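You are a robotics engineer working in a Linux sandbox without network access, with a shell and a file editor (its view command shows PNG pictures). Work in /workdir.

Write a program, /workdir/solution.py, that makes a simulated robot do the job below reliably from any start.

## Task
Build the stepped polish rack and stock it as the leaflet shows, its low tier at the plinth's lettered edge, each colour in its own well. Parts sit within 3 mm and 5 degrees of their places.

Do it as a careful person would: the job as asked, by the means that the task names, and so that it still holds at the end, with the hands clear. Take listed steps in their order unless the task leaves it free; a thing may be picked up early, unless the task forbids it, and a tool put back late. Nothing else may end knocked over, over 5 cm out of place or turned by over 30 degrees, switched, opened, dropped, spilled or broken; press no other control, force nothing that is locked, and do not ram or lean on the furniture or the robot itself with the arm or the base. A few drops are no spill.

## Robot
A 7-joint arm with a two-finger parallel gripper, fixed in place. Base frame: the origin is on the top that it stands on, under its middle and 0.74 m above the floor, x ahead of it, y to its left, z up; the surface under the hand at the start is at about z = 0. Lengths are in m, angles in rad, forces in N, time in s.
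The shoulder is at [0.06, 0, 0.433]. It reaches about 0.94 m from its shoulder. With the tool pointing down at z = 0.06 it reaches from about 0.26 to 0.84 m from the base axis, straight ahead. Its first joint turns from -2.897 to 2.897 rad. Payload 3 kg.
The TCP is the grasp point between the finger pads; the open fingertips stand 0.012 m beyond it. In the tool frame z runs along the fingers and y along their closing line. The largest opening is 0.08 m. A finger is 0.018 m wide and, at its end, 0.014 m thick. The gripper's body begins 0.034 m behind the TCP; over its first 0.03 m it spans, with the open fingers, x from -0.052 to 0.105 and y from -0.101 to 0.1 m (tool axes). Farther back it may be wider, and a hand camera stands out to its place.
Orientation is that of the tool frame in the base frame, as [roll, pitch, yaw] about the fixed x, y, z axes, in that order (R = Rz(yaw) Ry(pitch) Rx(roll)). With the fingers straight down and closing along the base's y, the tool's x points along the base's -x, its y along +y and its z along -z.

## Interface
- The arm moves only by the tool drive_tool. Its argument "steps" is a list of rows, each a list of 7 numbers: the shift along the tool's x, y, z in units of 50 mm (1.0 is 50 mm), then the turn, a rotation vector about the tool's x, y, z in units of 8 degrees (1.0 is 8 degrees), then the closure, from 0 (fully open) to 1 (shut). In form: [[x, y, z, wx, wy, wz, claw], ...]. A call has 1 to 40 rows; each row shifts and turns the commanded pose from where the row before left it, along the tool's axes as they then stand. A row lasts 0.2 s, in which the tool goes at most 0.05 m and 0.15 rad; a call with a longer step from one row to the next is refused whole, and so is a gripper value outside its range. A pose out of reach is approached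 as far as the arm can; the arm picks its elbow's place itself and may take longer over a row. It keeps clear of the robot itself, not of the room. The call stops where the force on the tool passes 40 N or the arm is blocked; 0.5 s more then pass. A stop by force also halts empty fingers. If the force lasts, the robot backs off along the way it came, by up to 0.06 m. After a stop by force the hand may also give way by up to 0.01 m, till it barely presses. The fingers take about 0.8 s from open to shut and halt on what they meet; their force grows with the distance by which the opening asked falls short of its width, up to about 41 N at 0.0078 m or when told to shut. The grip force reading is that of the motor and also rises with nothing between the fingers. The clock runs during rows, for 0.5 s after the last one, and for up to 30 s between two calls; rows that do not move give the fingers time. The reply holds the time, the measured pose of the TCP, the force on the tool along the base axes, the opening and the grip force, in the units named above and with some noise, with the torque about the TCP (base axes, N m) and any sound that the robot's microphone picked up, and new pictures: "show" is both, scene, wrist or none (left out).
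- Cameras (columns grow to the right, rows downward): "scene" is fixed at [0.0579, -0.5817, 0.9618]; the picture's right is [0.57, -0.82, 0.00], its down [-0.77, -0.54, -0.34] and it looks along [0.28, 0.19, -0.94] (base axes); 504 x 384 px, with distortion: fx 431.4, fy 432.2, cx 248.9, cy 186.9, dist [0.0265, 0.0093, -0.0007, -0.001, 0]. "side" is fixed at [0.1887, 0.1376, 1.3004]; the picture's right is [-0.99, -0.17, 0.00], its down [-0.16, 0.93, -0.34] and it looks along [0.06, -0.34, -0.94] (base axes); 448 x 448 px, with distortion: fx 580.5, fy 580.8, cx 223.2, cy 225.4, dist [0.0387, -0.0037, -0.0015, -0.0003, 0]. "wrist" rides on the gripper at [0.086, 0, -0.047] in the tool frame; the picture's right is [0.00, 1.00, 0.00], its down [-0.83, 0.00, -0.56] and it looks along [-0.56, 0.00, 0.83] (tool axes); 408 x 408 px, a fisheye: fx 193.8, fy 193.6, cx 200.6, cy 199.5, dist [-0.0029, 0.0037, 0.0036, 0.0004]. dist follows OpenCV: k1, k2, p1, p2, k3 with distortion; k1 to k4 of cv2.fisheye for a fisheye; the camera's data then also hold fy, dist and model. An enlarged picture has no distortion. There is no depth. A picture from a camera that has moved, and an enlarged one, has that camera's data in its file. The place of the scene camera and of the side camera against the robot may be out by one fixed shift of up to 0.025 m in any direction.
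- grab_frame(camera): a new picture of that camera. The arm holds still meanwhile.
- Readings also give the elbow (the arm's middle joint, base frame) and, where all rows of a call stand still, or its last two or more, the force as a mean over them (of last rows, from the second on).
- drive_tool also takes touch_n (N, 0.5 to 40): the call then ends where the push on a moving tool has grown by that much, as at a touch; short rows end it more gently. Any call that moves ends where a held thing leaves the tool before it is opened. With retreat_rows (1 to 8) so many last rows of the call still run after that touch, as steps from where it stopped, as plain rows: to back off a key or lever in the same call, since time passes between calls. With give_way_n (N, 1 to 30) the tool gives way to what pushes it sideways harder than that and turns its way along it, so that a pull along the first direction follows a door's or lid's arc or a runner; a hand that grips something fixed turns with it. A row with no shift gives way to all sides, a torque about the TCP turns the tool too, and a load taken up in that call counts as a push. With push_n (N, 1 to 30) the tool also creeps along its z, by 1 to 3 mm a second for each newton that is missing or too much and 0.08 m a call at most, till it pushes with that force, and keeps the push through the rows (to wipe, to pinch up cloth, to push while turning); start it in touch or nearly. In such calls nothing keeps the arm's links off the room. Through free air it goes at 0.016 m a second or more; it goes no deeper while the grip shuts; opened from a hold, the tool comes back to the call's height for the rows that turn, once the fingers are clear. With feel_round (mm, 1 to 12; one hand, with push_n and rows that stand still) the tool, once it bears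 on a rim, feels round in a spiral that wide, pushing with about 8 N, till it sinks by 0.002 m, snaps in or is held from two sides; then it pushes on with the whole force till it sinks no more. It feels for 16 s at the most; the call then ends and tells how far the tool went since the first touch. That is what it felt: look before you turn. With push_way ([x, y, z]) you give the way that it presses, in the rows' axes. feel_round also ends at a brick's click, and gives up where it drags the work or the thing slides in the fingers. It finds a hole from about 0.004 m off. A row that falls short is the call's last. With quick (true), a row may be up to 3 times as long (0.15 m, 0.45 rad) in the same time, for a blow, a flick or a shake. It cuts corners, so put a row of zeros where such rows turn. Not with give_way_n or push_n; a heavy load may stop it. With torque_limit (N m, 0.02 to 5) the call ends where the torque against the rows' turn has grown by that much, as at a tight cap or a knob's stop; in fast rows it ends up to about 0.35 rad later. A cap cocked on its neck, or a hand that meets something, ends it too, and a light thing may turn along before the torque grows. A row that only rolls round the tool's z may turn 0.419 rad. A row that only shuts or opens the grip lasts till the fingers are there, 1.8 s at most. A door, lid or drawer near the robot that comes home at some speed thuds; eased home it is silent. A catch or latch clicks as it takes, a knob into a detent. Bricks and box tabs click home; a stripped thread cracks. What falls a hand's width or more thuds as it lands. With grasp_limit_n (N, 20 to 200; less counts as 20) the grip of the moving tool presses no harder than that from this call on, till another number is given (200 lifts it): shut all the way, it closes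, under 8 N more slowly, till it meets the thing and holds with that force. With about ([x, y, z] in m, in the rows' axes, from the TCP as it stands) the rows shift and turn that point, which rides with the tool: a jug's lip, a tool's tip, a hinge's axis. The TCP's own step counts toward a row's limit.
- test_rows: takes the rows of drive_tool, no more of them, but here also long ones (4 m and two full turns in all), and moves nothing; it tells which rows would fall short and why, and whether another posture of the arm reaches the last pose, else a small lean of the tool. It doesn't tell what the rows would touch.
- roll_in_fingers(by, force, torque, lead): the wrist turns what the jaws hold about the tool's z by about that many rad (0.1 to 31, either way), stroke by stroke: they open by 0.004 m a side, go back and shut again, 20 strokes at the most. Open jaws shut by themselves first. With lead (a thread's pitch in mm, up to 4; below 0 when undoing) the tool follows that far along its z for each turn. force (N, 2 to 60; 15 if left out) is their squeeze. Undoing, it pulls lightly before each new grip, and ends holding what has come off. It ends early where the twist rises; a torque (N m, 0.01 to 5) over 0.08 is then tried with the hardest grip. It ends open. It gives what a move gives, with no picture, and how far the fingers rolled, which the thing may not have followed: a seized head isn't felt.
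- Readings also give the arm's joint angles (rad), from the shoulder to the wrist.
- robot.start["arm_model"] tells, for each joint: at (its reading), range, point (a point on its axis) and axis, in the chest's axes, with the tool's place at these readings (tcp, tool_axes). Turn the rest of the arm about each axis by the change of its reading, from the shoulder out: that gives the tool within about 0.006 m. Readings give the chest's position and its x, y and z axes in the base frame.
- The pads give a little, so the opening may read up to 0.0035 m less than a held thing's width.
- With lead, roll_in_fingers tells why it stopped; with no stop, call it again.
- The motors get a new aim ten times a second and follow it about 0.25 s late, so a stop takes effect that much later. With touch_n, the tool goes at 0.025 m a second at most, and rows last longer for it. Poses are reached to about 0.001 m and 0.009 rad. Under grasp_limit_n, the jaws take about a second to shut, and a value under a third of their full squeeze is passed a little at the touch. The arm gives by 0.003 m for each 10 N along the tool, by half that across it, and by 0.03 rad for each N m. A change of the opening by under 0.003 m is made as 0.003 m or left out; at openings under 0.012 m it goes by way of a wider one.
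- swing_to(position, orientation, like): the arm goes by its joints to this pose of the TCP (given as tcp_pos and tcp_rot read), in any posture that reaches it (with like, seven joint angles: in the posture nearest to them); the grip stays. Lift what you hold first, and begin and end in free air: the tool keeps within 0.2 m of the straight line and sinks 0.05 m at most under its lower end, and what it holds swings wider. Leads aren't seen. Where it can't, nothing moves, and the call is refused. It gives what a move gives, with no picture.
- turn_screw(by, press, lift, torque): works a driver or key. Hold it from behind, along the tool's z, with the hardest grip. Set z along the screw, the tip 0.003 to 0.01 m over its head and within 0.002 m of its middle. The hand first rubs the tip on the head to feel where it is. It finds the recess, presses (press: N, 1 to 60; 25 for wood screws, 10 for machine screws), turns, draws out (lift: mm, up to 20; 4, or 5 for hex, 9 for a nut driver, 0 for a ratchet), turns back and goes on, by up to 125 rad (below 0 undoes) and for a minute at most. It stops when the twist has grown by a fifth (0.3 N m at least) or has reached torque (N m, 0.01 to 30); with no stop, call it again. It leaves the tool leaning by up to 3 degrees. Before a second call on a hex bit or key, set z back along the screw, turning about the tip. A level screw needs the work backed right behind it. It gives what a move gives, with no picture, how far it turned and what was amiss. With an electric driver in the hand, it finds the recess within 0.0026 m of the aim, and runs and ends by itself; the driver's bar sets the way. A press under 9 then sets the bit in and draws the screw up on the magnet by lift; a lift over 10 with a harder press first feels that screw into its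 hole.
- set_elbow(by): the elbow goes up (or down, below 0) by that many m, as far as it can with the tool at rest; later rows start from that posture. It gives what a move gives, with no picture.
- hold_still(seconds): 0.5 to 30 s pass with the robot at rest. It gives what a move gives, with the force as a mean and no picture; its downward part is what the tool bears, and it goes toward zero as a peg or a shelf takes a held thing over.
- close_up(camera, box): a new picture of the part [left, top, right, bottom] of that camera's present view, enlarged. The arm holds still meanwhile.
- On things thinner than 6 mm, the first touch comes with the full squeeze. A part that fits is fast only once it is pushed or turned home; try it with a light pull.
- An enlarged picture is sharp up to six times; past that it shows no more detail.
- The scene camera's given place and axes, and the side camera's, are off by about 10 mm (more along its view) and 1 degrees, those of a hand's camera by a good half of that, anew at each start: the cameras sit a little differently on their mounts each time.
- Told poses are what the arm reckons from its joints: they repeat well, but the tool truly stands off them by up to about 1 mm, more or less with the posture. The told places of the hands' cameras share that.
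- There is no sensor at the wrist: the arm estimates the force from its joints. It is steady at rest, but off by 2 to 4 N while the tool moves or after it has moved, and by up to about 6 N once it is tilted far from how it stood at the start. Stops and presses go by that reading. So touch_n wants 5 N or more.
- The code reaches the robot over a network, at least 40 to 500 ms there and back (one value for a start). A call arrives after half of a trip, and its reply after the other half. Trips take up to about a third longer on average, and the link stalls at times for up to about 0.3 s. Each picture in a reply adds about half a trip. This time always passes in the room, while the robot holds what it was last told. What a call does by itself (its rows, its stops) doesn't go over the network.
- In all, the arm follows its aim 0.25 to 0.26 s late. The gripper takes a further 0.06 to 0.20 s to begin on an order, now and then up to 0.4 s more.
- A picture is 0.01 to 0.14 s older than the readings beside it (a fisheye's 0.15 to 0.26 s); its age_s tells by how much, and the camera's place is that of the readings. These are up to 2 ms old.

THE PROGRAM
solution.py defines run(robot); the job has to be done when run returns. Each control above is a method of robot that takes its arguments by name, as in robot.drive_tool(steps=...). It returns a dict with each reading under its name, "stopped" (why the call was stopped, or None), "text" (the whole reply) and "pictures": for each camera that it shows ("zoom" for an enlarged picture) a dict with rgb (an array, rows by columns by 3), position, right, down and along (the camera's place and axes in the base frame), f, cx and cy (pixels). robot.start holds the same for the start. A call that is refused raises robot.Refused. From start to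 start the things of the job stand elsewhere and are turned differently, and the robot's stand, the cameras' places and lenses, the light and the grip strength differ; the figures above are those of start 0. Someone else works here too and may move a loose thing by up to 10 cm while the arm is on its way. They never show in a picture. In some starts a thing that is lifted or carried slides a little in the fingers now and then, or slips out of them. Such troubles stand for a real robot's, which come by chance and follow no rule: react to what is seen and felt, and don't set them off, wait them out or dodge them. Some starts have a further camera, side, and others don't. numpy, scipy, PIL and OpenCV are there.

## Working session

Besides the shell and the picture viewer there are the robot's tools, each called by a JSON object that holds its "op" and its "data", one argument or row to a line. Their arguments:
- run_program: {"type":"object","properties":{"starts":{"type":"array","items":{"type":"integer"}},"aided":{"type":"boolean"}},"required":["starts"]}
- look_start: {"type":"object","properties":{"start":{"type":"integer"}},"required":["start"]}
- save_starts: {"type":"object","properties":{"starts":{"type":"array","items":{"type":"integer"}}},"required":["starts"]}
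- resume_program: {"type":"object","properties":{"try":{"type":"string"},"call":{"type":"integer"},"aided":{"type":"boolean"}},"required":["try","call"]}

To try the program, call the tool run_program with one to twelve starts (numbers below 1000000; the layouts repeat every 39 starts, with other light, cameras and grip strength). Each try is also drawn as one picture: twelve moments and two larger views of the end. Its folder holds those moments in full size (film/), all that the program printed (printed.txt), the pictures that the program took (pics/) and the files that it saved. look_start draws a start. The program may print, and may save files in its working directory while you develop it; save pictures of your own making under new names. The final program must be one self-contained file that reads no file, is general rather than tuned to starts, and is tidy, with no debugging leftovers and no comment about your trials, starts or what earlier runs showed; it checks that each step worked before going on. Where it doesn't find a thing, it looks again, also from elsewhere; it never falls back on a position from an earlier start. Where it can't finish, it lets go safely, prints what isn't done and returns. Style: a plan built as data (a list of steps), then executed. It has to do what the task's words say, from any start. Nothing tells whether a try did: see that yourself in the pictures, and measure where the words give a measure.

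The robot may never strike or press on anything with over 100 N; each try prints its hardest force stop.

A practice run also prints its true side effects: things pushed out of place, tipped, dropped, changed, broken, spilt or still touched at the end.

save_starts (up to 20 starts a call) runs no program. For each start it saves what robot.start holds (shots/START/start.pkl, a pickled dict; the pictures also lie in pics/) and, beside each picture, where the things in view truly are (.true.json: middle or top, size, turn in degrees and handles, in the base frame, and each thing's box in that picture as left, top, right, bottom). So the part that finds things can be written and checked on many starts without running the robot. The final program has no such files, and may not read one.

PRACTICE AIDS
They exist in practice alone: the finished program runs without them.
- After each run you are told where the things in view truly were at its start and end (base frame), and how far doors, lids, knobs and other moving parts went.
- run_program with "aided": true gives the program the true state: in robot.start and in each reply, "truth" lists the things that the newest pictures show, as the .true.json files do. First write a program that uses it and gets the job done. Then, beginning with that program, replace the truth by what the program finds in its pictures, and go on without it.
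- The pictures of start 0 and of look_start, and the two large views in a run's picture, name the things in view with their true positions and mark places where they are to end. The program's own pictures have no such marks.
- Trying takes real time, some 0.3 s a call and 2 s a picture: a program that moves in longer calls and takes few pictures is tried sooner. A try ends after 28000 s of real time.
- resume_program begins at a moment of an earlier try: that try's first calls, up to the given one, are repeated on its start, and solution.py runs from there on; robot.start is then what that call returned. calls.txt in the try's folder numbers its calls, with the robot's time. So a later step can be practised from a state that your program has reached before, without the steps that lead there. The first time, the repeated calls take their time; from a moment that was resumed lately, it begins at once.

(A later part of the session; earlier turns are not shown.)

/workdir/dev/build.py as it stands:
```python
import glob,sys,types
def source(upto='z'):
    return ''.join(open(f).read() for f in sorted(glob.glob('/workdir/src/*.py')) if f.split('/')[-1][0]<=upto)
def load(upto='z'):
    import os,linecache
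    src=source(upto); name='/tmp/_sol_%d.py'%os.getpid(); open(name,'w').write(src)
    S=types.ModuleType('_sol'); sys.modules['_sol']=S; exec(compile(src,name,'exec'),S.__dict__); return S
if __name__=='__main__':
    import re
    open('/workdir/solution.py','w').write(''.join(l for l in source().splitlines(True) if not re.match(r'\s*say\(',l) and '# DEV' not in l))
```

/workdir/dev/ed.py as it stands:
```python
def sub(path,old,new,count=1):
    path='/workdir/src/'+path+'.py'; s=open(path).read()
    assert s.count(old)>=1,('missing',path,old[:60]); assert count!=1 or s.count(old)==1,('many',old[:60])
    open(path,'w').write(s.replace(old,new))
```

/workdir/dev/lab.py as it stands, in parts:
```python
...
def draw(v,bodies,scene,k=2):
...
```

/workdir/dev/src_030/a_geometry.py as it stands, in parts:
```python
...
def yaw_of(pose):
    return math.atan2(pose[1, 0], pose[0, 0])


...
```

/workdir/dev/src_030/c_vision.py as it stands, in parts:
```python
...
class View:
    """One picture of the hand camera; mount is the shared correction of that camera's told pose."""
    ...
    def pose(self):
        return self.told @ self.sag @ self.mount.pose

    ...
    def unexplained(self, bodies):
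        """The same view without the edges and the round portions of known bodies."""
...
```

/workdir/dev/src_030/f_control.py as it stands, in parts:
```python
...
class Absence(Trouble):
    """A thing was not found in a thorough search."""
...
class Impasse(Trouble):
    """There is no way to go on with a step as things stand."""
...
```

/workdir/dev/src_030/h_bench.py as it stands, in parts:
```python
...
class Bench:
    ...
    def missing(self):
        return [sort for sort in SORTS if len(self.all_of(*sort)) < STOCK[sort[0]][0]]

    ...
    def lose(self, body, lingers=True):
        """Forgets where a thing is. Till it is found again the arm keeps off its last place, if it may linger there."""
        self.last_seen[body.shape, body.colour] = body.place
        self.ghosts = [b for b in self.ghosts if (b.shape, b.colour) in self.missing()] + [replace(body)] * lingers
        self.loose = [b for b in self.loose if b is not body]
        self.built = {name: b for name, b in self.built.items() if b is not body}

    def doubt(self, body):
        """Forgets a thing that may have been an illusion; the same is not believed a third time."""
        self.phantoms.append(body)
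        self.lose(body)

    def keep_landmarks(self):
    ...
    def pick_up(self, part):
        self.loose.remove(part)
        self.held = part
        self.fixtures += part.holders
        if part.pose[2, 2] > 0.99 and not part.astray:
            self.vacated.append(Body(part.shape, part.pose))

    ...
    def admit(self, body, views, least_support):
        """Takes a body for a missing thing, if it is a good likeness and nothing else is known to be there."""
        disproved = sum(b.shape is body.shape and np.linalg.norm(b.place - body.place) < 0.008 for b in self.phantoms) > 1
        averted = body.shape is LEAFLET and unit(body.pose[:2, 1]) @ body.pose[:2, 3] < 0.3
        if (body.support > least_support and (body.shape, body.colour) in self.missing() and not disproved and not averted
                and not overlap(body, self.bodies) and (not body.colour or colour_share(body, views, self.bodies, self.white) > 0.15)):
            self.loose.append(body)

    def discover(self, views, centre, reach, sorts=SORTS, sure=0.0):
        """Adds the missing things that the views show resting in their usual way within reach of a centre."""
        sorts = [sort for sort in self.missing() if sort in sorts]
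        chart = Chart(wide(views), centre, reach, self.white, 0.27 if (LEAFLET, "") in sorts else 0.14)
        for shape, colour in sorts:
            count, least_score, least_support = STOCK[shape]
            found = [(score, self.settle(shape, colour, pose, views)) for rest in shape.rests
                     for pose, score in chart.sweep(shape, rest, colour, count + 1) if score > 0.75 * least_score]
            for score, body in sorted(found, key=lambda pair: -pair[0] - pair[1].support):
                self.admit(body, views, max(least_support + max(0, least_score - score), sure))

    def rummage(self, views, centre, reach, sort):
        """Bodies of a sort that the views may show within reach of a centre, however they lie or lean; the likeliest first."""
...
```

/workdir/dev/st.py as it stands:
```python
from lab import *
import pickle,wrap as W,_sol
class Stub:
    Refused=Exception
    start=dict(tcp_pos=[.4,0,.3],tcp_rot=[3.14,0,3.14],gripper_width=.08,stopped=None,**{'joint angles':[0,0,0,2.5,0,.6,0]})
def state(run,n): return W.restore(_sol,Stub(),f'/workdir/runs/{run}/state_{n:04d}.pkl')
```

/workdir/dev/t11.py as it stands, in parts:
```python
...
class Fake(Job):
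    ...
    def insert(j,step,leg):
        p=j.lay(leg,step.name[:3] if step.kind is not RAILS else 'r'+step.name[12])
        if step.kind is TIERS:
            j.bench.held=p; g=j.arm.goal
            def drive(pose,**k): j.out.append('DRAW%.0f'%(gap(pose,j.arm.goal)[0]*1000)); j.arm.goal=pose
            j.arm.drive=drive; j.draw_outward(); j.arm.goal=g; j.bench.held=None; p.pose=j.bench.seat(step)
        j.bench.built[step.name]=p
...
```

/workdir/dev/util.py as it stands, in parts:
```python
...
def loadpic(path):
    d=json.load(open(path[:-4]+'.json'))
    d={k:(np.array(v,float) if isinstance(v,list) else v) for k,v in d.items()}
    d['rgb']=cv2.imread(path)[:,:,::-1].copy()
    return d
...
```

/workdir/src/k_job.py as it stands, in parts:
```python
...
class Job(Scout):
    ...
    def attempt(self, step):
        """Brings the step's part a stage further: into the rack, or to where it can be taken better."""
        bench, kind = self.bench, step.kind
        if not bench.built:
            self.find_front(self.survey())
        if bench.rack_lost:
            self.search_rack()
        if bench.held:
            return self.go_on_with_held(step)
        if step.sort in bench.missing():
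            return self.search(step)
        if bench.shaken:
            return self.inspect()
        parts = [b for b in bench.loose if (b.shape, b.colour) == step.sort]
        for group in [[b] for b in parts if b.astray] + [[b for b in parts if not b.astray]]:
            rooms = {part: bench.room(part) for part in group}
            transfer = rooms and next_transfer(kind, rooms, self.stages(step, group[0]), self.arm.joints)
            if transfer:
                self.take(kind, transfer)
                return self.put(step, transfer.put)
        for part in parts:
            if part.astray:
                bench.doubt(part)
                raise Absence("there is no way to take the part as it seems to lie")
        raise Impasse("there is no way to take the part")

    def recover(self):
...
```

```bash
cd /workdir; cat src/d_finding.py; cat dev/wrap.py | head -150; cat /tmp/o1.txt
```

```text
# ---------------------------------------------------------------- finding things

# Tones by hue and its leeway (degrees), range of saturation, and range of log brightness against a tier's white.
TONES = {"red": (31, 11, (0.5, 9), (-9, 9)), "orange": (55, 8, (0.58, 9), (-9, 9)), "yellow": (83, 9, (0.46, 9), (-9, 9)),
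         "green": (157, 22, (0.25, 9), (-9, 9)), "teal": (-154, 18, (0.28, 9), (-9, 9)), "blue": (-108, 15, (0.47, 9), (-9, 9)),
         "purple": (-59, 18, (0.28, 9), (-9, 9)), "pink": (3, 18, (0.17, 0.5), (-0.85, 9)), "black": (0, 999, (-9, 0.25), (-9, -1.2)),
         "wood": (68, 14, (0.22, 9), (-9, 9)), "brass": (75, 14, (0.2, 9), (-0.9, 9)), "white": (0, 999, (-9, 0.17), (-0.6, 9))}
CELL = 2.5 * MM
THIRDS = np.full((1, 3), 1 / 3)


def tone_of(rgb, name):
    """How well colours, with white at one, match a tone: from 0 to 1."""
    def within(value, limits, softness):
        return np.clip(0.5 + np.minimum(value - limits[0], limits[1] - value) / softness, 0, 1)

    hue, leeway, saturation, brightness = TONES[name]
    red, green, blue = np.moveaxis(np.log(rgb + 0.03), -1, 0)
    a, b = (red - green) / math.sqrt(2), (red + green - 2 * blue) / math.sqrt(6)
    return (within(wrap(np.arctan2(b, a) - hue * DEG) / DEG, (-leeway, leeway), 8) * within(np.hypot(a, b), saturation, 0.14)
            * within((red + green + blue) / 3, brightness, 0.35))


def glint(view):
    """Where a whole picture shows something narrow that is yellower than its surroundings, as brass is even on wood."""
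    red, green, blue = np.moveaxis(np.log(cv2.GaussianBlur(view.image, (0, 0), 1.0) + 14), -1, 0)
    yellow = cv2.morphologyEx(green - blue - 0.3 * (red - green), cv2.MORPH_TOPHAT, cv2.getStructuringElement(cv2.MORPH_ELLIPSE, (13, 13)))
    return cv2.dilate(np.clip(yellow / 0.2 - 0.3, 0, 1) * view.open, np.ones((3, 3)))


class Chart:
    """Views laid over one another on level planes, in a square of cells round a centre, with a margin to it.
    A place may be hidden by known bodies in some of the views without loss."""

    def __init__(self, views, centre, reach, white, margin=0.14, known=()):
        self.views, self.white = views, np.float32(white)
        self.count, self.margin = int(2 * reach / CELL), int(margin / CELL)
        self.corner = np.asarray(centre[:2]) - reach
        self.layers, self.tones = {}, {}
        self.masks, self.pictures = [], [np.dstack([view.rgb, np.uint8(255 * glint(view))]) for view in views]
        for view in views:
            pixels = np.stack(np.meshgrid(*(np.arange(0.5, side, 2) for side in view.size)), -1)
            far = carry(view.pose, 2 * view.rays(pixels.reshape(-1, 2)))
            shown = view.framed(pixels) & (view.clear(far) == 1).reshape(pixels.shape[:2])
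            maps = [ndimage.binary_erosion(shown, iterations=2, border_value=1), 2 * view.clear(far, known).reshape(shown.shape)]
            self.masks.append(np.dstack([cv2.resize(np.float32(part), tuple(view.size)) for part in maps] + [view.open]))

    def layer(self, z):
        """The views' colours and shares at this height, and the mean maps of their edges."""
        if z not in self.layers:
            steps = np.arange(-self.margin, self.count + self.margin) * CELL
            points = np.stack(np.meshgrid(self.corner[0] + steps, self.corner[1] + steps, [z], indexing="ij"), -1)[:, :, 0]
            colours, shares, edges, whole = [], [], 0, 0
            for view, mask, picture in zip(self.views, self.masks, self.pictures):
                pixels = view.pixels(points).astype(np.float32)
                sight = view.pose[:3, 3] - points
                sharpness = np.clip(view.focal[0] * CELL * sight[..., 2] / dot(sight, sight), 0, 1.5).astype(np.float32)
                shown, depth, fresh = cv2.split(cv2.remap(mask, pixels, None, cv2.INTER_LINEAR))
                whole = whole + shown * sharpness ** 2
                shares.append(shown * sharpness ** 2 * (dot(sight, sight) < (depth + 0.006) ** 2))
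                smooth = cv2.GaussianBlur(picture, (0, 0), max(0.3, 0.3 * view.focal[0] * CELL / max(sight[0, 0, 2], 0.05)))
                colours.append(cv2.remap(smooth, pixels, None, cv2.INTER_LINEAR))
                gx, gy = np.gradient(cv2.GaussianBlur(np.log(colours[-1][..., :3] / self.white + 0.1), (0, 0), 0.6), axis=(0, 1))
                lx, ly, xx, yy, xy = (cv2.transform(part, THIRDS) for part in (gx, gy, gx * gx, gy * gy, gx * gy))
                size, energy = np.sqrt(lx * lx + ly * ly + 0.1 ** 2), xx + yy + 0.05 ** 2
                edges = edges + shares[-1] * fresh * np.array([lx / size, ly / size, (xx - yy) / energy, 2 * xy / energy])
            total = np.maximum(sum(shares), 0.6 * whole) + 0.1
            self.layers[z] = colours, [(share / total).astype(np.float16) for share in shares], edges / total
        return self.layers[z]

    def tone(self, z, name):
        if (z, name) not in self.tones:
            colours, shares, _ = self.layer(z)
            matches = [c[..., 3] / np.float32(255) if name == "glint" else tone_of(c[..., :3] / self.white, name) for c in colours]
            self.tones[z, name] = sum(share * match for share, match in zip(shares, matches)).astype(np.float32)
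        return self.tones[z, name]

    def sweep(self, shape, rest, colour, count):
        """The count likeliest poses of a shape that rests in this way, with their scores."""
        def height(point):
            return round((point[2] + TRAY_FLOOR / 2) / 0.004) * 0.004

        above = carry(inverse(rest), EZ * 10)
        points, tangents, bright, weight, _ = shape.edges(above)
        steepest = 0.1 if np.abs(rest[2, :3]).max() > 0.999 else 0.85
        keep = np.flatnonzero((np.abs(tangents @ rest[2, :3]) < steepest) & (weight > 0) & (clear_share(points, above, shape.screens, 0.5 * MM) == 1))
        keep = keep[::max(1, len(keep) // 50)]
        worth = (0.3 if shape is BOTTLE else 0.6 if shape.patches else 1.0) * weight[keep] / weight[keep].sum()
        points, spin_flat = carry(rest, points[keep]), rest[0, :3] + 1j * rest[1, :3]
        terms = []
        for point, along, lit, w in zip(points, tangents[keep] @ spin_flat, bright[keep] @ spin_flat, worth):
            maps, across = self.layer(height(point))[2], 1j * along / abs(along)
            pair, phase, power = (maps[:2], across * np.sign((lit / across).real), 1) if lit else (maps[2:], across ** 2, 2)
            terms += [(point, pair[0], w * phase, power), (point, pair[1], -1j * w * phase, power)]
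        for point, tone, w in shape.patches:
            point = carry(rest, point)
            terms.append((point, self.tone(height(np.maximum(point, 0)), colour if tone == "polish" else tone), w, 0))
        points, charts, phases, powers = zip(*terms)
        spots, phases, powers = np.array(points) @ (1, 1j, 0) / CELL, np.array(phases), np.array(powers)
        radius = np.linalg.norm(carry(rest, shape.corners)[:, :2], axis=1).max()
        yaws = [0.0] if radius < 0.02 else np.linspace(0, 2 * math.pi, int(2 * math.pi * radius / 0.006), endpoint=False)
        best, best_yaw = np.zeros((2, self.count, self.count), np.float32)
        for yaw in yaws:
            spun = np.round(spots * np.exp(1j * yaw)) + self.margin * (1 + 1j)
            cells = np.clip([spun.real, spun.imag], 0, 2 * self.margin).astype(int).T.tolist()
            score = np.zeros_like(best)
            for (i, j), chart, w in zip(cells, charts, (phases * np.exp(1j * yaw * powers)).real.tolist()):
                cv2.scaleAdd(chart[i:i + self.count, j:j + self.count], w, score, score)
            best_yaw[score > best] = yaw
            best = np.maximum(best, score)
        peaks = np.argwhere((best == cv2.dilate(best, np.ones((13, 13)))) & (best > 0.1))
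        peaks = sorted(map(tuple, peaks), key=lambda peak: -best[peak])[:count]
        return [(level(*(self.corner + np.array(peak) * CELL), 0, best_yaw[peak]) @ rest, float(best[peak])) for peak in peaks]


def upright(body, shifts, turns):
    """Lets a body move about the upright axes through its middle."""
    return Freedom([body], shift(*body.place), spread(shifts, turns))


def overlap(body, others):
    """Whether so much of a body lies within others that it cannot be a thing of its own."""
    points = carry(body.pose, body.shape.samples[::3, :3])
    balls = np.c_[points, np.zeros(len(points))][:, None]
    fellows = [b for b in others if b.shape is body.shape]
    return any(np.mean(Solids([(b.pose, b.shape.solids) for b in group]).gap_to_balls(balls) < near) > share
               for group, near, share in ((others, 3 * MM, 0.5), (fellows, MM, 0.3)))


def colour_share(bottle, views, scene, white):
    """How much of what shows of a bottle's belly has its colour."""
    points = carry(bottle.pose, np.vstack([circle(0.0105, z, 12) for z in (0.012, 0.026)]))
    screens = [b for b in scene if b is not bottle] + [Body(Shape("cap", BOTTLE.screens[1::2]), bottle.pose)]
    shown = np.vstack([view.colours(view.pixels(points))[view.sees(points, screens)] for view in views])
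    return tone_of(shown / white, bottle.colour).sum() / (len(shown) + 1)
"""dev only: logging around the built program"""
import sys,time,traceback,pickle,os; sys.path.insert(0,'/workdir/dev')
import builtins,numpy as np,cv2,re
def pack(b): return (b.shape.name,b.colour,b.pose.copy())
def make(S,after=None,drops=None):
    log=open('log.txt','w')
    def say(*a): print(*a,file=log,flush=True)
    np.set_printoptions(precision=2,suppress=True,linewidth=220)
    def both(*a): say('PRINT',*a); print(*a)
    S.print=both; S.say=say
    CALLS=[]; TILT={}
    class R:
        def __init__(s,r): s._r=r; s.start=r.start; s.Refused=r.Refused; s.n=0; s.truth=None; s.clock=0; s.last=r.start
        def __getattr__(s,name):
            def call(**kw):
                s.n+=1
                try: r=getattr(s._r,name)(**kw)
                except s.Refused as e: s.n-=1; say('   #%d %s REFUSED %s from %s to %s'%(s.n,name,str(e)[:200],list(s.last['joint angles']),np.round(kw.get('like',[]),3).tolist())); raise
                if 'tcp_pos' in r: CALLS.append((s.n,name,{k:r[k] for k in ('clock','tcp_pos','tcp_rot','force','joint angles','gripper_width','stopped')}))
                if 'truth' in r:
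                    s.truth=r['truth']; T=s.truth['things'] if isinstance(s.truth,dict) else s.truth
                    for t in T or []:
                        z=round(t['centre'][2]*1000)
                        for h in (63,98,133):
                            if t['name']=='guard rail' and abs(z-h)<=1 and t['tilt']<10 and TILT.get(h)!=t['tilt']: TILT[h]=t['tilt']; say('   #%d TILT of rail at %d: %s'%(s.n,h,t['tilt']))
                s.clock=r.get('clock',s.clock)
                if 'tcp_pos' in r: s.last=r
                if name=='swing_to' and np.abs(np.array(r['joint angles'])-kw['like'])[[1,3,4,5,6]].max()>.12: say('   #%d swing ended off by'%s.n,np.array(r['joint angles'])-kw['like'])
                for p in r.get('pictures',{}).values(): p['n']=s.n
                snd=re.findall(r'(?im)^.*(?:sound|heard|click|thud).*$',r.get('text',''))
                if r.get('stopped') or snd: say('   #%d %s t=%.0f F=%s w=%s %s %s'%(s.n,name,s.clock,r.get('force'),r.get('gripper_width'),(r.get('stopped') or '')[:80]+' at %s'%r.get('tcp_pos'),snd))
                return r
            return call
    init=S.View.__init__
    def vinit(self,picture,*a,**k): init(self,picture,*a,**k); self.n=picture.get('n',0)
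    S.View.__init__=vinit
    fit=S.fit; FITS=[]
    def lfit(freedoms,views,scene=(),reaches=(4,2.5,1.5,1,0.7),mount=None):
        who=sys._getframe(1).f_code.co_name
        before=[pack(b) for f in freedoms for b in f.bodies]
        fit(freedoms,views,scene,reaches,mount)
        if who in('settle','add_landmarks') or (who=='fitted' and reaches[-1]>1): return
        say('   fit %s #%d:'%(who,views[-1].n),' | '.join('%s %s %s'%(f.bodies[0].shape.name,np.round(f.moved*1000,1),' '.join('%.2f'%b.support for b in f.bodies)) for f in freedoms[:1 if mount else 9]),('mount %s'%(S.offset(np.eye(4),mount.pose)*1000)) if mount else '')
        FITS.append(dict(who=who,views=[(v.n,v.pose,v.tool,v.screens,v.mount.pose) for v in views],before=before,after=[pack(b) for f in freedoms for b in f.bodies],scene=[pack(b) for b in scene]))
    S.fit=lfit
    def around(cls,name,f,post=None):
        if not hasattr(cls,name): return
        g=getattr(cls,name)
        def h(self,*a,**k):
            f and f(self,*a,**k); r=g(self,*a,**k); post and post(self,r,*a,**k); return r
        setattr(cls,name,h)
    def ontake(job,kind,tr):
        g=tr.grasp.pose; say('  take #%d t=%.0f'%(job.arm.robot.n,job.arm.robot.clock),tr.part.shape.name,tr.part.colour,tr.part.place*1000,'w %.0f'%(tr.grasp.width*1000),'tool z',g[:3,2],'at',g[:3,3]*1000,'cost %.1f %.1f'%(tr.take.cost,tr.put.cost),tr.take.joints)
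    def onattempt(job,step):
        b=job.bench; say('STEP',step.name,'#%d t=%.0f'%(job.arm.robot.n,job.arm.robot.clock))
        pickle.dump(dict(loose=[pack(x)+(x.astray,) for x in b.loose],built={k:pack(x) for k,x in b.built.items()},white=b.white,ground=b.ground,mount=job.arm.mount.pose,vacated=[pack(x) for x in b.vacated],fixtures=[pack(x) for x in b.fixtures],goal=job.arm.goal,claw=job.arm.claw,last_seen={(k[0].name,k[1]):v for k,v in b.last_seen.items()}),open('state_%04d.pkl'%job.arm.robot.n,'wb'))
    def aftergrip(job,r,*a,**k):
        first=getattr(job,'_g0',None)
        say('   grip slid',S.offset(first,job.grasp.pose)*1000,'w %.1f'%(job.arm.opening*1000),'sup %.2f'%job.bench.held.support)
    def ontook(job,r,kind,tr): job._g0=tr.grasp.pose.copy(); say('   took w %.1f F %s'%(job.arm.opening*1000,job.arm.robot.last.get('gripper_force')))
    around(S.Job,'take',ontake,ontook); around(S.Job,'attempt',onattempt); around(S.Job,'measure_grip',None,aftergrip)
    around(S.Job,'lower',None,lambda job,r,*a,**k:say('   lowered: short %.1f'%(r*1000),job.arm.robot.last.get('force')))
    note=S.Arm._note; SHORT=[]
    def lnote(arm,reply,goal):
        try: return note(arm,reply,goal)
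        finally:
            if goal is not None and not arm.stopped:
                g=S.gap(arm.pose,goal); SHORT.append(g)
                if g[0]>.001 or g[1]>.01: say('   #%d off goal by %.1f mm %.3f rad'%(arm.robot.n,g[0]*1000,g[1]),S.offset(goal,arm.pose)[:3]*1000,arm.joints)
    S.Arm._note=lnote
    def truth_of(job,step):
        name={'side':'stepped side','tier':'rack tier','rail':'guard rail','bottle':'gel polish'}[step.kind.shape.name]
        T=job.arm.robot.truth; T=T['things'] if isinstance(T,dict) else T
        known=[b for b in job.bench.bodies if b.shape is step.kind.shape]
        for t in T or []:
            if t['name']==name:
                d=min([np.linalg.norm(b.place-t['centre']) for b in known]+[1])
                if d>.004 or t['tilt']>3: say('   TRUTH',name,np.array(t['centre'])*1000,'yaw',t['yaw'],'tilt',t['tilt'],t['foot_top_z'],'nearest known %.0f mm'%(d*1000))
    search=S.Job.search
    def lsearch(job,step):
        try: search(job,step)
        finally: truth_of(job,step)
    S.Job.search=lsearch
    around(S.Job,'straighten',lambda job,r:say('   STRAIGHTEN'))
    if drops:
        rng=np.random.default_rng(int(time.time()*1000)%2**31+os.getpid()); insert=S.Job.insert; seen=set()
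        def dropping(job,step,leg):
            if step.name not in seen and rng.random()<drops.get(step.name,drops[step.kind.shape.name]):
                seen.add(step.name); arm=job.arm; u=rng.uniform(-.15,1.25); end=S.along(leg.way,leg.pose@job.grasp.pose)[-1]
                if u>1: job.travel(end,leg.joints)
                elif u>0:
                    here,stops,there=S.passage(job.bench.room(),job.solids(),arm.goal,arm.joints,end,leg.joints)
                    arm.move(here); arm.swing(arm.joints+u*(stops[0]-arm.joints))
                say('INJECT drop of',step.name,'u %.2f'%u,arm.pose[:3,3]*1000,'#%d'%arm.robot.n)
                v=rng.normal(0,.25,2) if 0<u<1 else np.zeros(2); o=1-(job.grasp.width+.008)/.08
                arm.robot.drive_tool(steps=[[v[0],v[1],0,0,0,0,o]]*2+[[-v[0],-v[1],0,0,0,0,o]]*2)
                arm._note(arm.robot.drive_tool(steps=[[0]*6+[1]]),None)
            seen.add(step.name)
            return insert(job,step,leg)
        S.Job.insert=dropping
    def run(robot):
        t=time.time(); r=R(robot)
        try: (after or S.run)(r)
        except BaseException: say(traceback.format_exc()); print('EXC',traceback.format_exc()[-200:])
        pickle.dump(FITS,open('fits.pkl','wb'))
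        import resource; say('goal errors (50, 90, 99 %)',np.percentile(np.array(SHORT or [(0,0)])*1000,[50,90,99],axis=0).T.tolist()); pickle.dump(CALLS,open('calls.pkl','wb')); say('real %.0f s, cpu %.0f, rss %.0f MB, clock %.0f, calls %d'%(time.time()-t,time.process_time(),resource.getrusage(0).ru_maxrss/1e3,r.clock,r.n))
    return run,say
def load():
    import build,types
    S=types.ModuleType('_sol'); sys.modules['_sol']=S
    src=build.source(); open('program.py','w').write(src); exec(compile(src,'program.py','exec'),S.__dict__); return S
def restore(S,robot,path):
    """a Job in the state saved at the beginning of an attempt"""
    d=pickle.load(open(path,'rb')); SH={s.name:s for s in (S.PLINTH,S.SIDE,S.TIER,S.RAIL,S.BOTTLE,S.LEAFLET,S.SIDE.holder,S.RAIL.holder)}; SH['holder']=S.SIDE.holder; SH['unseen']=S.UNSEEN.shape
    B=lambda t:S.Body(SH[t[0]],t[2],t[1],astray=len(t)>3 and t[3])
    job=S.Job(robot); b=job.bench
    b.loose=[B(t) for t in d['loose']]; b.built={k:B(t) for k,t in d['built'].items()}; b.vacated=[B(t) for t in d['vacated']]; b.fixtures=[B(t) for t in d['fixtures']]
    b.white,b.ground=d['white'],d['ground']; b.last_seen={(SH[k[0]],k[1]):v for k,v in d['last_seen'].items()}
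    job.arm.mount.pose,job.arm.goal,job.arm.claw=d['mount'],d['goal'],d['claw']
    return job
```

```bash
cd /workdir; cat dev/lab.py; sed -n 1,400p src/c_vision.py | sed -n '95,290p'; ls runs/028_start119/pics | sed -n '60,110p' | tr '\n' ' '; cat /tmp/o1.txt
```

```text
import sys; sys.path.insert(0,'/workdir/dev')
import build,os; build.load(os.environ.get('UPTO','z'))
from _sol import *; import _sol; _sol.say=print if os.environ.get("SAY") else (lambda *a:None)
from util import loadpic,glob,save,truth; from mont import mont
np.set_printoptions(precision=2,suppress=True,linewidth=200)
def views_of(run,mount,opening=.08):
    fs=[f for f in sorted(glob.glob(f'/workdir/runs/{run}/pics/*.png')) if '000_' not in f]
    return [View(loadpic(f),opening,mount) for f in fs]
def true_bodies(s):
    out=[]
    for t in truth(s):
        sh={'rack plinth':PLINTH,'stepped side':SIDE,'rack tier':TIER,'guard rail':RAIL,'gel polish':BOTTLE}[t['name']]
        if t['tilt']>20: continue
        out.append(Body(sh,level(*t['centre'][:2],t['foot_top_z'][0],t['yaw']*DEG)))
    return out
def draw(v,bodies,scene,k=2):
    im=cv2.resize(v.rgb,None,fx=k,fy=k,interpolation=cv2.INTER_CUBIC)
    for b in bodies:
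        e=trace(v,b,scene,1*MM)
        if e is None: continue
        for a,m,c,s in zip(e['at'],e['miss'],e['clear'],e['scale']):
            ok=c>0.15 and abs(m)<max(.0003,.5/s)
            cv2.circle(im,tuple(int(x) for x in ((a+.5)*k-.5)*16),14,(0,255,0) if ok else (255,0,255),-1,cv2.LINE_AA,4)
    return im[:,:,::-1]
        seen[seen] = self.open[tuple(pixels[seen, ::-1].round().astype(int).T)]
        seen[seen] = self.clear(points[seen], bodies) == 1
        return seen

    def screened(self, pose, shape):
        """The same view without what lies behind or just beside a part at a pose."""
        view = copy.copy(self)
        view.screens = self.screens + [(pose, shape.solids, -1.5 * MM)]
        return view

    def unexplained(self, bodies):
        """The same view without the edges and the round portions of known bodies."""
        view, eye = copy.copy(self), self.pose[:3, 3]
        view.open = self.open.copy()
        for body in bodies:
            points, tangents = body.shape.edges(carry(inverse(body.pose), eye))[:2]
            seen = self.sees(carry(body.pose, points), bodies)
            for along in (-0.8 * MM, 0, 0.8 * MM):
                centres = carry(body.pose, body.shape.samples[seen, :3] + along * tangents[seen])
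                radii = (body.shape.samples[seen, 12] + 0.8 * MM) * self.focal[0] / np.linalg.norm(centres - eye, axis=1)
                for pixel, radius in zip(self.pixels(centres).round().astype(int).tolist(), radii):
                    cv2.circle(view.open, pixel, max(1, round(radius)), 0, -1)
        return view

    def colours(self, pixels):
        flat = pixels.reshape(-1, 2).astype(np.float32)
        padded = np.resize(flat, (-(-len(flat) // 512), 512, 2))
        found = cv2.remap(self.image, padded, None, cv2.INTER_LINEAR, borderMode=cv2.BORDER_REPLICATE)
        return found.reshape(-1, 3)[:len(flat)].reshape(*pixels.shape[:-1], 3)


# ---------------------------------------------------------------- fitting edges

@dataclass(eq=False)
class Body:
    shape: Shape
    pose: np.ndarray
    colour: str = ""
    support: float = 0.0
    evidence: float = 0.0
    views: tuple = ()
    astray: bool = False

    @property
    def place(self):
        return carry(self.pose, self.shape.middle)

    @property
    def merit(self):
        """How clearly the views speak for the body: its support above that of chance, weighed by the evidence."""
        return (self.support - 0.3) * math.sqrt(self.evidence)

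    @property
    def lean(self):
        return math.acos(np.clip(self.pose[2, 2], -1, 1))

    @property
    def holders(self):
        """The holder on its tray that a loose part of this kind stands in, if it is upright."""
        return [Body(self.shape.holder, self.pose)] if self.shape.holder and self.pose[2, 2] > 0.99 and not self.astray else []


@dataclass(eq=False)
class Freedom:
    """Bodies that move as one about a frame, and how far (six deviations in its axes) they may."""
    bodies: list
    frame: np.ndarray
    spread: np.ndarray
    moved: np.ndarray = field(default_factory=lambda: np.zeros(6))


def trace(view, body, scene, reach):
    """Looks for the body's edges within reach (m) of where they should be in the view."""
    eye = view.pose[:3, 3]
    points, tangents, bright, weight, tinted = body.shape.edges(carry(inverse(body.pose), eye))
    points, tangents, bright = carry(body.pose, points), tangents @ body.pose[:3, :3].T, bright @ body.pose[:3, :3].T
    sight = unit(points - eye)
    keep = view.sees(points, scene) & (np.abs(dot(sight, tangents)) < 0.985) & (weight > 0)
    if keep.sum() < 3:
        return None
    points, tangents, bright, weight, tinted, sight = (a[keep] for a in (points, tangents, bright, weight, tinted, sight))
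    at = view.pixels(points)
    along = unit(view.pixels(points + 0.1 * MM * tangents) - at)
    across = along[:, ::-1] * (1, -1)
    scale = np.abs(dot(view.pixels(points + 0.1 * MM * unit(np.cross(sight, tangents))) - at, across)) / (0.1 * MM)
    polarity = np.sign(dot(view.pixels(points + 0.1 * MM * bright) - at, across))
    window = np.clip(reach * scale, 1.5, 30)
    steps = np.arange(-math.ceil(window.max()) - 4, math.ceil(window.max()) + 4.1, 0.5)
    spots = at[:, None] + steps[:, None] * across[:, None]
    stride = np.clip(0.5 * MM * scale, 0.6, 2.5)[:, None, None] * along[:, None]
    profile = sum(view.colours(spots + k * stride) for k in (-1, 0, 1)) / 3
    slope = 2 * ndimage.gaussian_filter1d(profile, 1.8, axis=1, order=1, mode="nearest")
    middle = np.abs(steps) <= 3
    slope /= profile[:, middle].mean((1, 2))[:, None, None] + 15
    tint = np.linalg.norm(slope - slope.mean(2, keepdims=True), axis=2)
    light = slope.mean(2) * polarity[:, None]
    strength = np.where(polarity[:, None] != 0, light, np.hypot(slope.mean(2), 1.5 * tint))
    strength = np.where(tinted[:, None], np.hypot(0.25 * slope.mean(2), 2 * tint), strength)
    peaks = (strength >= np.roll(strength, 1, 1)) & (strength > np.roll(strength, -1, 1))
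    peaks &= (np.abs(steps) <= window[:, None]) & view.framed(spots, 1)
    merit = peaks * np.maximum(strength, 0) ** 0.7 * np.exp(-0.7 * (steps / window[:, None]) ** 2)
    rows, best = np.arange(len(points)), np.clip(merit.argmax(1), 1, len(steps) - 2)
    before, top, after = (strength[rows, best + k] for k in (-1, 0, 1))
    found = steps[best] + 0.25 * (before - after) / np.minimum(before - 2 * top + after, -1e-9)
    clear = np.clip((top - 0.012) / 0.05, 0, 1) * (merit.max(1) > 0)
    found = np.where(clear > 0, found, 0.0)
    planes = unit(np.cross(view.rays(at + found[:, None] * across) @ view.pose[:3, :3].T, tangents))
    return dict(points=points, planes=planes, miss=dot(planes, points - eye), scale=scale,
                weight=weight, clear=clear, at=at, found=at + found[:, None] * across, keep=keep)


def _lever(edges, frame):
    """How the misses change as the points make a small motion in the axes of frame."""
    moment = np.cross(edges["points"] - frame[:3, 3], edges["planes"])
    return np.c_[edges["planes"] @ frame[:3, :3], moment @ frame[:3, :3]]


def fit(freedoms, views, scene=(), reaches=(4, 2.5, 1.5, 1, 0.7), mount=None):
    """Moves the bodies till their edges lie on those in the views; with mount, calibrates the camera too."""
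    moving = [b for f in freedoms for b in f.bodies]
    scene = moving + [b for b in scene if b not in moving]
    stations = []
    if mount is not None:
        for view in views:
            if not any(gap(view.told, group[0].told)[0] < MM for group in stations):
                stations.append([v for v in views if gap(view.told, v.told)[0] < MM])
    size = 6 * (len(freedoms) + (len(stations) + 1 if mount is not None else 0))
    for reach in np.array(reaches) * MM:
        traced = [(i, b, v, trace(v, b, scene, reach)) for i, f in enumerate(freedoms) for b in f.bodies for v in views]
        traced = [t for t in traced if t[3] is not None]
        if not traced:
            break
        levers = []
        for i, _, view, edges in traced:
            lever = np.zeros((len(edges["miss"]), size))
            lever[:, 6 * i:6 * i + 6] = _lever(edges, freedoms[i].frame)
            if mount is not None:
                k = len(freedoms) + next(k for k, group in enumerate(stations) if view in group)
                lever[:, 6 * k:6 * k + 6] = lever[:, -6:] = -_lever(edges, view.pose)
            levers.append(lever)
        lever = np.vstack(levers)
        miss, scale, weight, clear = (np.concatenate([t[3][key] for t in traced]) for key in ("miss", "scale", "weight", "clear"))
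        noise = np.hypot(0.3 / scale, 0.06 * MM)
        spread, moved = [f.spread for f in freedoms], [f.moved for f in freedoms]
        if mount is not None:
            spread += [STATION_SPREAD] * len(stations) + [MOUNT_SPREAD]
            moved += [offset(np.eye(4), group[0].sag) for group in stations] + [offset(np.eye(4), mount.pose)]
        stiffness, moved = np.concatenate(spread) ** -2.0, np.concatenate(moved)
        step = np.zeros(size)
        for tolerance in (0.7, 0.45, 0.3, 0.2, 0.2):
            width = np.maximum(tolerance * reach, 1.5 * noise)
            trust = 0.15 * weight * clear / noise ** 2 / (1 + ((miss + lever @ step) / width) ** 2) ** 2
            weighted = lever.T * trust
            step = -np.linalg.solve(weighted @ lever + np.diag(stiffness), weighted @ miss + stiffness * moved)
        steps = step.reshape(-1, 6)
        for freedom, six in zip(freedoms, steps):
            motion = freedom.frame @ nudge(six) @ np.linalg.inv(freedom.frame)
            freedom.frame, freedom.moved = motion @ freedom.frame, freedom.moved + six
            for body in freedom.bodies:
                body.pose = motion @ body.pose
        if mount is not None:
            mount.pose = mount.pose @ nudge(steps[-1])
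            for group, six in zip(stations, steps[len(freedoms):]):
                for view in group:
                    view.sag = view.sag @ nudge(six)
    for body in moving:
        judge(body, views, scene)


def judge(body, views, scene):
    """Notes on the body how many edge samples should show, and the share of them that do."""
    hits = total = 0.0
    for view in views:
        edges = trace(view, body, scene, 1.5 * MM)
        if edges is not None:
            close = np.abs(edges["miss"]) < np.maximum(0.5 * MM, 0.7 / edges["scale"])
            hits += np.sum(edges["weight"] * close * (edges["clear"] > 0.15))
            total += np.sum(edges["weight"])
    body.support, body.evidence = hits / (total + 3), total


def spread(shifts, turns):
    """Six deviations from shifts in mm and turns in degrees."""
    return np.r_[np.broadcast_to(shifts, 3) * MM, np.broadcast_to(turns, 3) * DEG]


STATION_SPREAD = spread(0.4, 0.06)
MOUNT_SPREAD = spread((5, 5, 9), 0.6)


def wide(views):
    """The whole pictures among the views."""
    return [view for view in views if view.bend is not None]
111_zoom.png 120_wrist.json 120_wrist.png 125_wrist.json 125_wrist.png 126_zoom.json 126_zoom.png 127_zoom.json 127_zoom.png 140_wrist.json 140_wrist.png 141_zoom.json 141_zoom.png 142_zoom.json 142_zoom.png 143_zoom.json 143_zoom.png 152_wrist.json 152_wrist.png 157_wrist.json 157_wrist.png 158_zoom.json 158_zoom.png 159_zoom.json 159_zoom.png 172_wrist.json 172_wrist.png 173_zoom.json 173_zoom.png 174_zoom.json 174_zoom.png 175_zoom.json 175_zoom.png 184_wrist.json 184_wrist.png 188_wrist.json 188_wrist.png 189_zoom.json 189_zoom.png 190_zoom.json 190_zoom.png 200_wrist.json 200_wrist.png 204_wrist.json 204_wrist.png 207_wrist.json 207_wrist.png 210_wrist.json 210_wrist.png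 211_zoom.json 211_zoom.png 
```

```bash
cd /workdir; sed -n '168,186p' runs/028_start119/calls.txt | cut -c1-120; ls runs/028_start119/pics/*.png | xargs -n1 basename | tr '\n' ' '; grep -n "STEP rail of the low tier #172" -A25 runs/028_start119/log.txt | cut -c1-200; grep -l "state(" dev/t*.py | xargs head -qn1; cat /tmp/o1.txt; ps aux | grep t66 | head -3
```

```text
168 300.0 s drive_tool
169 301.3 s drive_tool
170 302.5 s drive_tool
171 304.1 s drive_tool
172 305.8 s drive_tool
173 312.2 s swing_to
174 313.3 s hold_still
175 313.4 s grab_frame
176 316.9 s swing_to
177 317.9 s hold_still
178 318.0 s grab_frame
179 321.9 s swing_to
180 323.0 s hold_still
181 323.0 s grab_frame
182 328.4 s swing_to
183 329.4 s hold_still
184 329.5 s grab_frame
185 329.6 s close_up
186 331.4 s swing_to
000_scene.png 000_wrist.png 003_wrist.png 007_wrist.png 011_wrist.png 015_wrist.png 016_zoom.png 020_wrist.png 021_zoom.png 028_wrist.png 029_zoom.png 030_zoom.png 042_wrist.png 043_zoom.png 044_zoom.png 053_wrist.png 059_wrist.png 060_zoom.png 061_zoom.png 073_wrist.png 074_zoom.png 075_zoom.png 084_wrist.png 090_wrist.png 091_zoom.png 092_zoom.png 108_wrist.png 109_zoom.png 110_zoom.png 111_zoom.png 120_wrist.png 125_wrist.png 126_zoom.png 127_zoom.png 140_wrist.png 141_zoom.png 142_zoom.png 143_zoom.png 152_wrist.png 157_wrist.png 158_zoom.png 159_zoom.png 172_wrist.png 173_zoom.png 174_zoom.png 175_zoom.png 184_wrist.png 188_wrist.png 189_zoom.png 190_zoom.png 200_wrist.png 204_wrist.png 207_wrist.png 210_wrist.png 211_zoom.png 214_wrist.png 215_zoom.png 220_wrist.png 221_zoom.png 222_zoom.png 234_wrist.png 235_zoom.png 236_zoom.png 237_zoom.png 241_wrist.png 242_zoom.png 243_zoom.png 250_wrist.png 251_zoom.png 252_zoom.png 256_wrist.png 257_zoom.png 258_zoom.png 268_wrist.png 269_zoom.png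 270_zoom.png 271_zoom.png 281_wrist.png 282_zoom.png 283_zoom.png 204:STEP rail of the low tier #172 t=306
205-   fit refitted #181: rail [  1.9   0.7  -0.2  -0.   -0.  -20.4] 0.69 
206-   review rail  [ 1.91  0.67 -0.16] 0.69 464
207-   fit refitted #181: rail [ 1.5 -0.2  0.2 -0.   0.1 12. ] 0.85 
208-   review rail  [ 1.45 -0.24  0.22] 0.85 460
209-   fit refitted #181: bottle [-0.3  1.6 -0.   0.1  0.  -4.4] 0.38 
210-   fit refitted #181: bottle [ -0.5   1.4   0.4   0.3  -0.  -23.1] 0.61 
211-   review bottle orange [-0.46  1.41  0.42] 0.61 404
212-   fit refitted #181: bottle [-2.1  0.8  0.1  0.1 -0.1 -9.5] 0.39 
213-   fit refitted #181: bottle [-0.   0.3  0.1  0.1  0.3 -4.5] 0.55 
214-   review bottle yellow [-0.05  0.32 -0.05] 0.55 407
215-   fit refitted #181: bottle [ 0.5  2.1 -0.3  0.  -0.1  1.1] 0.33 
216-   fit refitted #181: bottle [ 0.2  2.   0.4 -0.1 -0.1 -0.5] 0.60 
217-   review bottle green [0.18 2.02 0.43] 0.60 407
218-   fit refitted #181: bottle [ 0.2  1.3  0.   0.4  0.  -5.5] 0.54 
219-   fit refitted #181: bottle [ 0.2  1.6  0.   0.2 -0.1 -0.3] 0.44 
220-   review bottle teal [ 0.23  1.29 -0.05] 0.54 312
221-   fit refitted #181: bottle [-0.1  1.2 -0.  -0.1 -0.1  4.1] 0.45 
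222-   fit refitted #181: bottle [-0.2  1.2  0.1 -0.3 -0.2 16. ] 0.60 
223-   review bottle blue [-0.24  1.19  0.01] 0.60 392
224-   fit refitted #181: bottle [-0.6 -0.9  0.1 -0.3  0.   1. ] 0.38 
225-   fit refitted #181: bottle [ 0.4  0.2  0.5 -0.4 -0.1  9.2] 0.65 
226-   review bottle purple [0.42 0.17 0.55] 0.65 399
227-   fit refitted #181: bottle [-0.1  0.2 -0.  -0.1 -0.1 -0.3] 0.33 
228-   fit refitted #181: bottle [ 0.6  1.   0.3 -0.2  0.2  2.1] 0.63 
229-   review bottle pink [0.57 1.   0.25] 0.63 405
from st import *
from st import *
from show import *
from show import *
from show import *
from show import *
"""t45.py RUN STATE [nviews] : rummage offline with the views of the search that began at a state"""
from show import *
"""t48.py RUN:STATE ... : replan offline from a saved state"""
"""t55.py RUN SHAPE : the discovery of the first survey, again"""
"""t60.py RUN:STATE... : prints a saved state"""
"""t61.py RUN:STATE : why the usual grasps can't be planned"""
"""t62.py RUN : state after survey"""
"""t63.py RUN : leaflet in the last discovery"""
from t11 import *
"""t73.py RUN:STATE : why improvised grasps can't be planned"""
agent    10704  0.0  0.0   7696  3296 ?        S    07:12   0:00 timeout 500 python3 t66.py 10 17
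agent    10898  0.0  0.0   4320  2648 ?        S    07:13   0:00 grep t66
```

```bash
cd /workdir/dev; export OMP_NUM_THREADS=1; cat > t74.py <<'EOF'
"""t74.py RUN STATE pic... : discover again"""
from lab import *
import st
run,n=sys.argv[1:3]; J=st.state(run,int(n)); B=J.bench
V=[View(loadpic(f'/workdir/runs/{run}/pics/{p}_wrist.png'),0.0,J.arm.mount) for p in sys.argv[3:]]
print([(s.name,c) for s,c in B.missing()],{k[0].name:v*1000 for k,v in B.last_seen.items()})
sort=B.missing()[-1]; place=B.last_seen[sort]*(1,1,.5)
adm=B.admit
def admit(body,views,least):
    n=len(B.loose); adm(body,views,least); print(body.shape.name,body.place*1000,'yaw %.0f sup %.2f ev %.0f least %.2f'%(yaw_of(body.pose)/DEG,body.support,body.evidence,least),'ADMITTED' if len(B.loose)>n else '')
B.admit=admit
L=list(B.loose); B.discover(V,place,.3,sure=.6)
new=[b for b in B.loose if b not in L]
cv2.imwrite('/workdir/view/a.png',np.hstack([draw(v,new,B.bodies,1.4) for v in V]))
B.loose=L
for b in B.rummage(V,place,.13,sort)[:5]: print('rummage',b.place*1000,b.pose[2,:3],'%.2f %.0f'%(b.support,b.evidence))
EOF
rm -f ../view/a.png; python3 t74.py 028_start119 172 200 204 207
```

```text
[('rail', '')] {'leaflet': array([ 582.38, -525.43,  139.43]), 'side': array([ 410.56, -387.65,   65.85]), 'tier': array([ 335.35, -325.09,  119.22]), 'rail': array([ 382.04, -630.55,   75.24])}
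rail [ 450.28 -629.12   26.62] yaw -90 sup 0.82 ev 264 least 0.60 
rail [ 418.58 -627.49   26.53] yaw 90 sup 0.70 ev 270 least 0.60 
rail [ 309.25 -337.07   26.49] yaw 172 sup 0.62 ev 79 least 0.60 ADMITTED
rail [ 418.52 -581.66   26.53] yaw -90 sup 0.35 ev 330 least 0.60 
rummage [ 394.43 -629.24   23.21] [-0. -1. -0.] 0.92 511
rummage [ 394.91 -629.11   22.47] [ 0.01 -1.   -0.05] 0.93 486
rummage [ 394.49 -629.26   23.37] [-0.   -1.   -0.03] 0.91 504
rummage [ 394.7  -629.1    22.26] [ 0.01 -1.    0.01] 0.91 494
rummage [ 395.19 -629.1    22.12] [-0.01  1.   -0.09] 0.93 472
```

View /workdir/view/a.png

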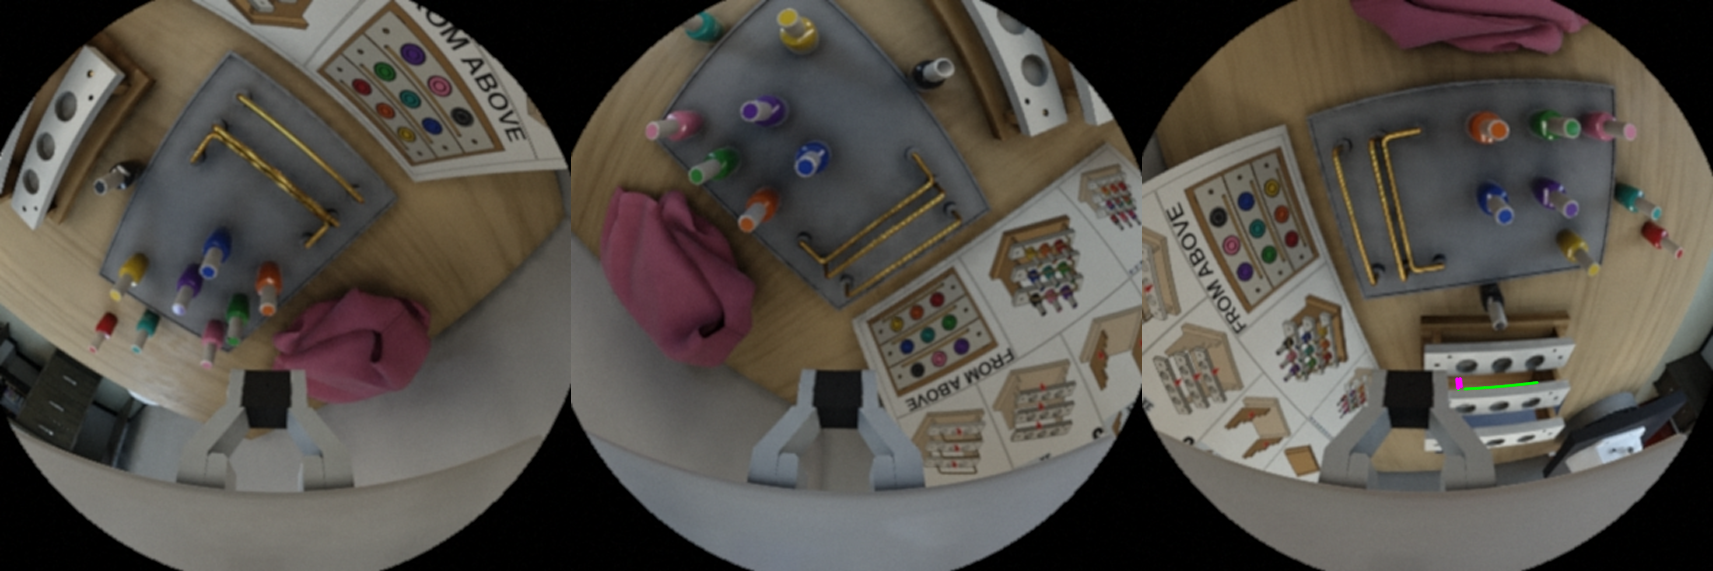

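```bash
cd /workdir && cat > /tmp/e2.py <<'EOF'
import sys; sys.path.insert(0,'/workdir/dev')
from ed import sub
sub('c_vision', '''    astray: bool = False

''', '''    astray: bool = False
    lead: np.ndarray = None

''')
sub('h_bench', '''        """Forgets a thing that may have been an illusion; the same is not believed a third time."""
        self.phantoms.append(body)
        self.lose(body)
''', '''        """Forgets a thing that may have been an illusion, and goes back to the place that led to it.
        Till something has been moved, the same is not believed a third time."""
        self.phantoms.append(body)
        self.lose(body)
        if body.lead is not None:
            self.last_seen[body.shape, body.colour] = body.lead
''')
sub('h_bench', '''        self.held = part
        self.fixtures''', '''        self.held, self.phantoms = part, []
        self.fixtures''')
sub('h_bench', '''self.white) > 0.15)):
            self.loose.append(body)
''', '''self.white) > 0.15)):
            body.lead = self.last_seen.get((body.shape, body.colour))
            self.loose.append(body)
''')
sub('h_bench', '''    def discover(self, views, centre, reach, sorts=SORTS, sure=0.0):
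        """Adds the missing things that the views show resting in their usual way within reach of a centre."""
        sorts = [sort for sort in self.missing() if sort in sorts]
        chart''', '''    def discover(self, views, centre, reach, sure=0.0):
        """Adds the missing things that the views show resting in their usual way within reach of a centre."""
        sorts = self.missing()
        if self.built:
            views = [view.unexplained(self.bodies) for view in views]
        chart''')
sub('h_bench', '''                self.admit(body, views, max(least_support + max(0, least_score - score), sure))
''', '''                if body.evidence > 0.25 * len(shape.samples):
                    self.admit(body, views, max(least_support + max(0, least_score - score), sure))
''')
sub('k_job', '''        for part in parts:
            if part.astray:
                bench.doubt(part)
                raise Absence("there is no way to take the part as it seems to lie")
        raise Impasse("there is no way to take the part")
''', '''        for part in parts:
            bench.doubt(part)
        raise Absence("there is no way to take the part as it seems to lie")
''')
EOF
python3 /tmp/e2.py; grep -n "discover(" src/*; cd dev; export OMP_NUM_THREADS=1; python3 t74.py 028_start119 172 200 204 207; cat t55.py; cat /tmp/o1.txt; python3 -c "
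from lab import *
for s in (PLINTH,SIDE,TIER,RAIL,BOTTLE,LEAFLET): print(s.name,len(s.samples),s.samples[:,13].sum())"
```

```text
src/h_bench.py:208:    def discover(self, views, centre, reach, sure=0.0):
src/j_scout.py:95:                bench.discover(views, np.mean(visited, 0), 0.62)
src/j_scout.py:141:        bench.discover(views, plinth.place, 0.62)
src/j_scout.py:168:        bench.discover(views, place, 0.3, sure=0.6)
src/j_scout.py:177:            bench.discover(views, place, 0.62)
src/k_job.py:33:            bench.discover(views, part.place, 0.25, sure=0.6)
[('rail', '')] {'leaflet': array([ 582.38, -525.43,  139.43]), 'side': array([ 410.56, -387.65,   65.85]), 'tier': array([ 335.35, -325.09,  119.22]), 'rail': array([ 382.04, -630.55,   75.24])}
rail [ 450.4  -629.45   26.54] yaw 90 sup 0.97 ev 137 least 0.60 
rail [ 418.54 -631.1    26.53] yaw 90 sup 0.74 ev 143 least 0.60 
rummage [ 394.43 -629.24   23.21] [-0. -1. -0.] 0.92 511
rummage [ 394.91 -629.11   22.47] [ 0.01 -1.   -0.05] 0.93 486
rummage [ 394.49 -629.26   23.37] [-0.   -1.   -0.03] 0.91 504
rummage [ 394.7  -629.1    22.26] [ 0.01 -1.    0.01] 0.91 494
rummage [ 395.19 -629.1    22.12] [-0.01  1.   -0.09] 0.93 472
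"""t55.py RUN SHAPE : the discovery of the first survey, again"""
from show import *
import st
run=sys.argv[1]; sh=SH[sys.argv[2]]
F=[f for f in fits(run) if f['who']=='calibrate'][-1]; V=restore(run,F)
n=sorted(int(f[-8:-4]) for f in glob.glob(f'/workdir/runs/{run}/state_*'))[1]
B=st.state(run,n).bench; pl=B.built['plinth']; B.built={}; B.loose=[b for b in B.loose if b.shape in (TIER,)]+[pl]
print([(v.n,np.round(v.pose[:3,3]*1000)) for v in V])
C=Chart(wide(V),pl.place,.62,B.white)
for pose,score in C.sweep(sh,np.eye(4),'',6):
    b=B.settle(sh,'',pose,V); print('%.2f'%score,pose[:3,3]*1000,'%.0f'%(yaw_of(pose)/DEG),b.place*1000,'%.2f %.0f'%(b.support,b.evidence))
mont([cv2.resize(v.rgb[:,:,::-1],None,fx=2,fy=2) for v in wide(V)],'/workdir/view/a.png',3,.67)
10/L30 pl(271,204,-90°) t(-55,323,-56°) 104s low:4.1+0.9+1.1/w67,8°/35,14/27,23 rl[15,7.5]:7.0+0.4+2.1/w4,2°/9,0/26,17p rt[0,7.5]:9.2+1.8+0.7/w4,2°/-2,18/14,29 ora:0.2+0.3+1.2/w15,15°/12,5/27,4pp HIND HIND HIND HIND HIND HIND yellow bottle:FAIL blu:0.2+0.4+1.7/w15,15°/32,5/28,4p
17/L28 pl(288,223,-47°) t(-45,337,-53°) 29s rl[15,7.5]:7.0+0.3+2.3/w4,2°/8,0/31,18pp rm[15,-3.0]:1.3+1.3+0.8/w4,2°/0,8/18p,26 rt[15,0.0]:1.9+2.0+0.2/w4,2°/-2,11/33,29 tea:0.0+0.2+0.8/w15,0°/24,6/29,9pp
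plinth 564 410.0
side 376 346.4
tier 514 404.8
rail 238 254.59999999999997
bottle 198 182.0
leaflet 167 167.0
```

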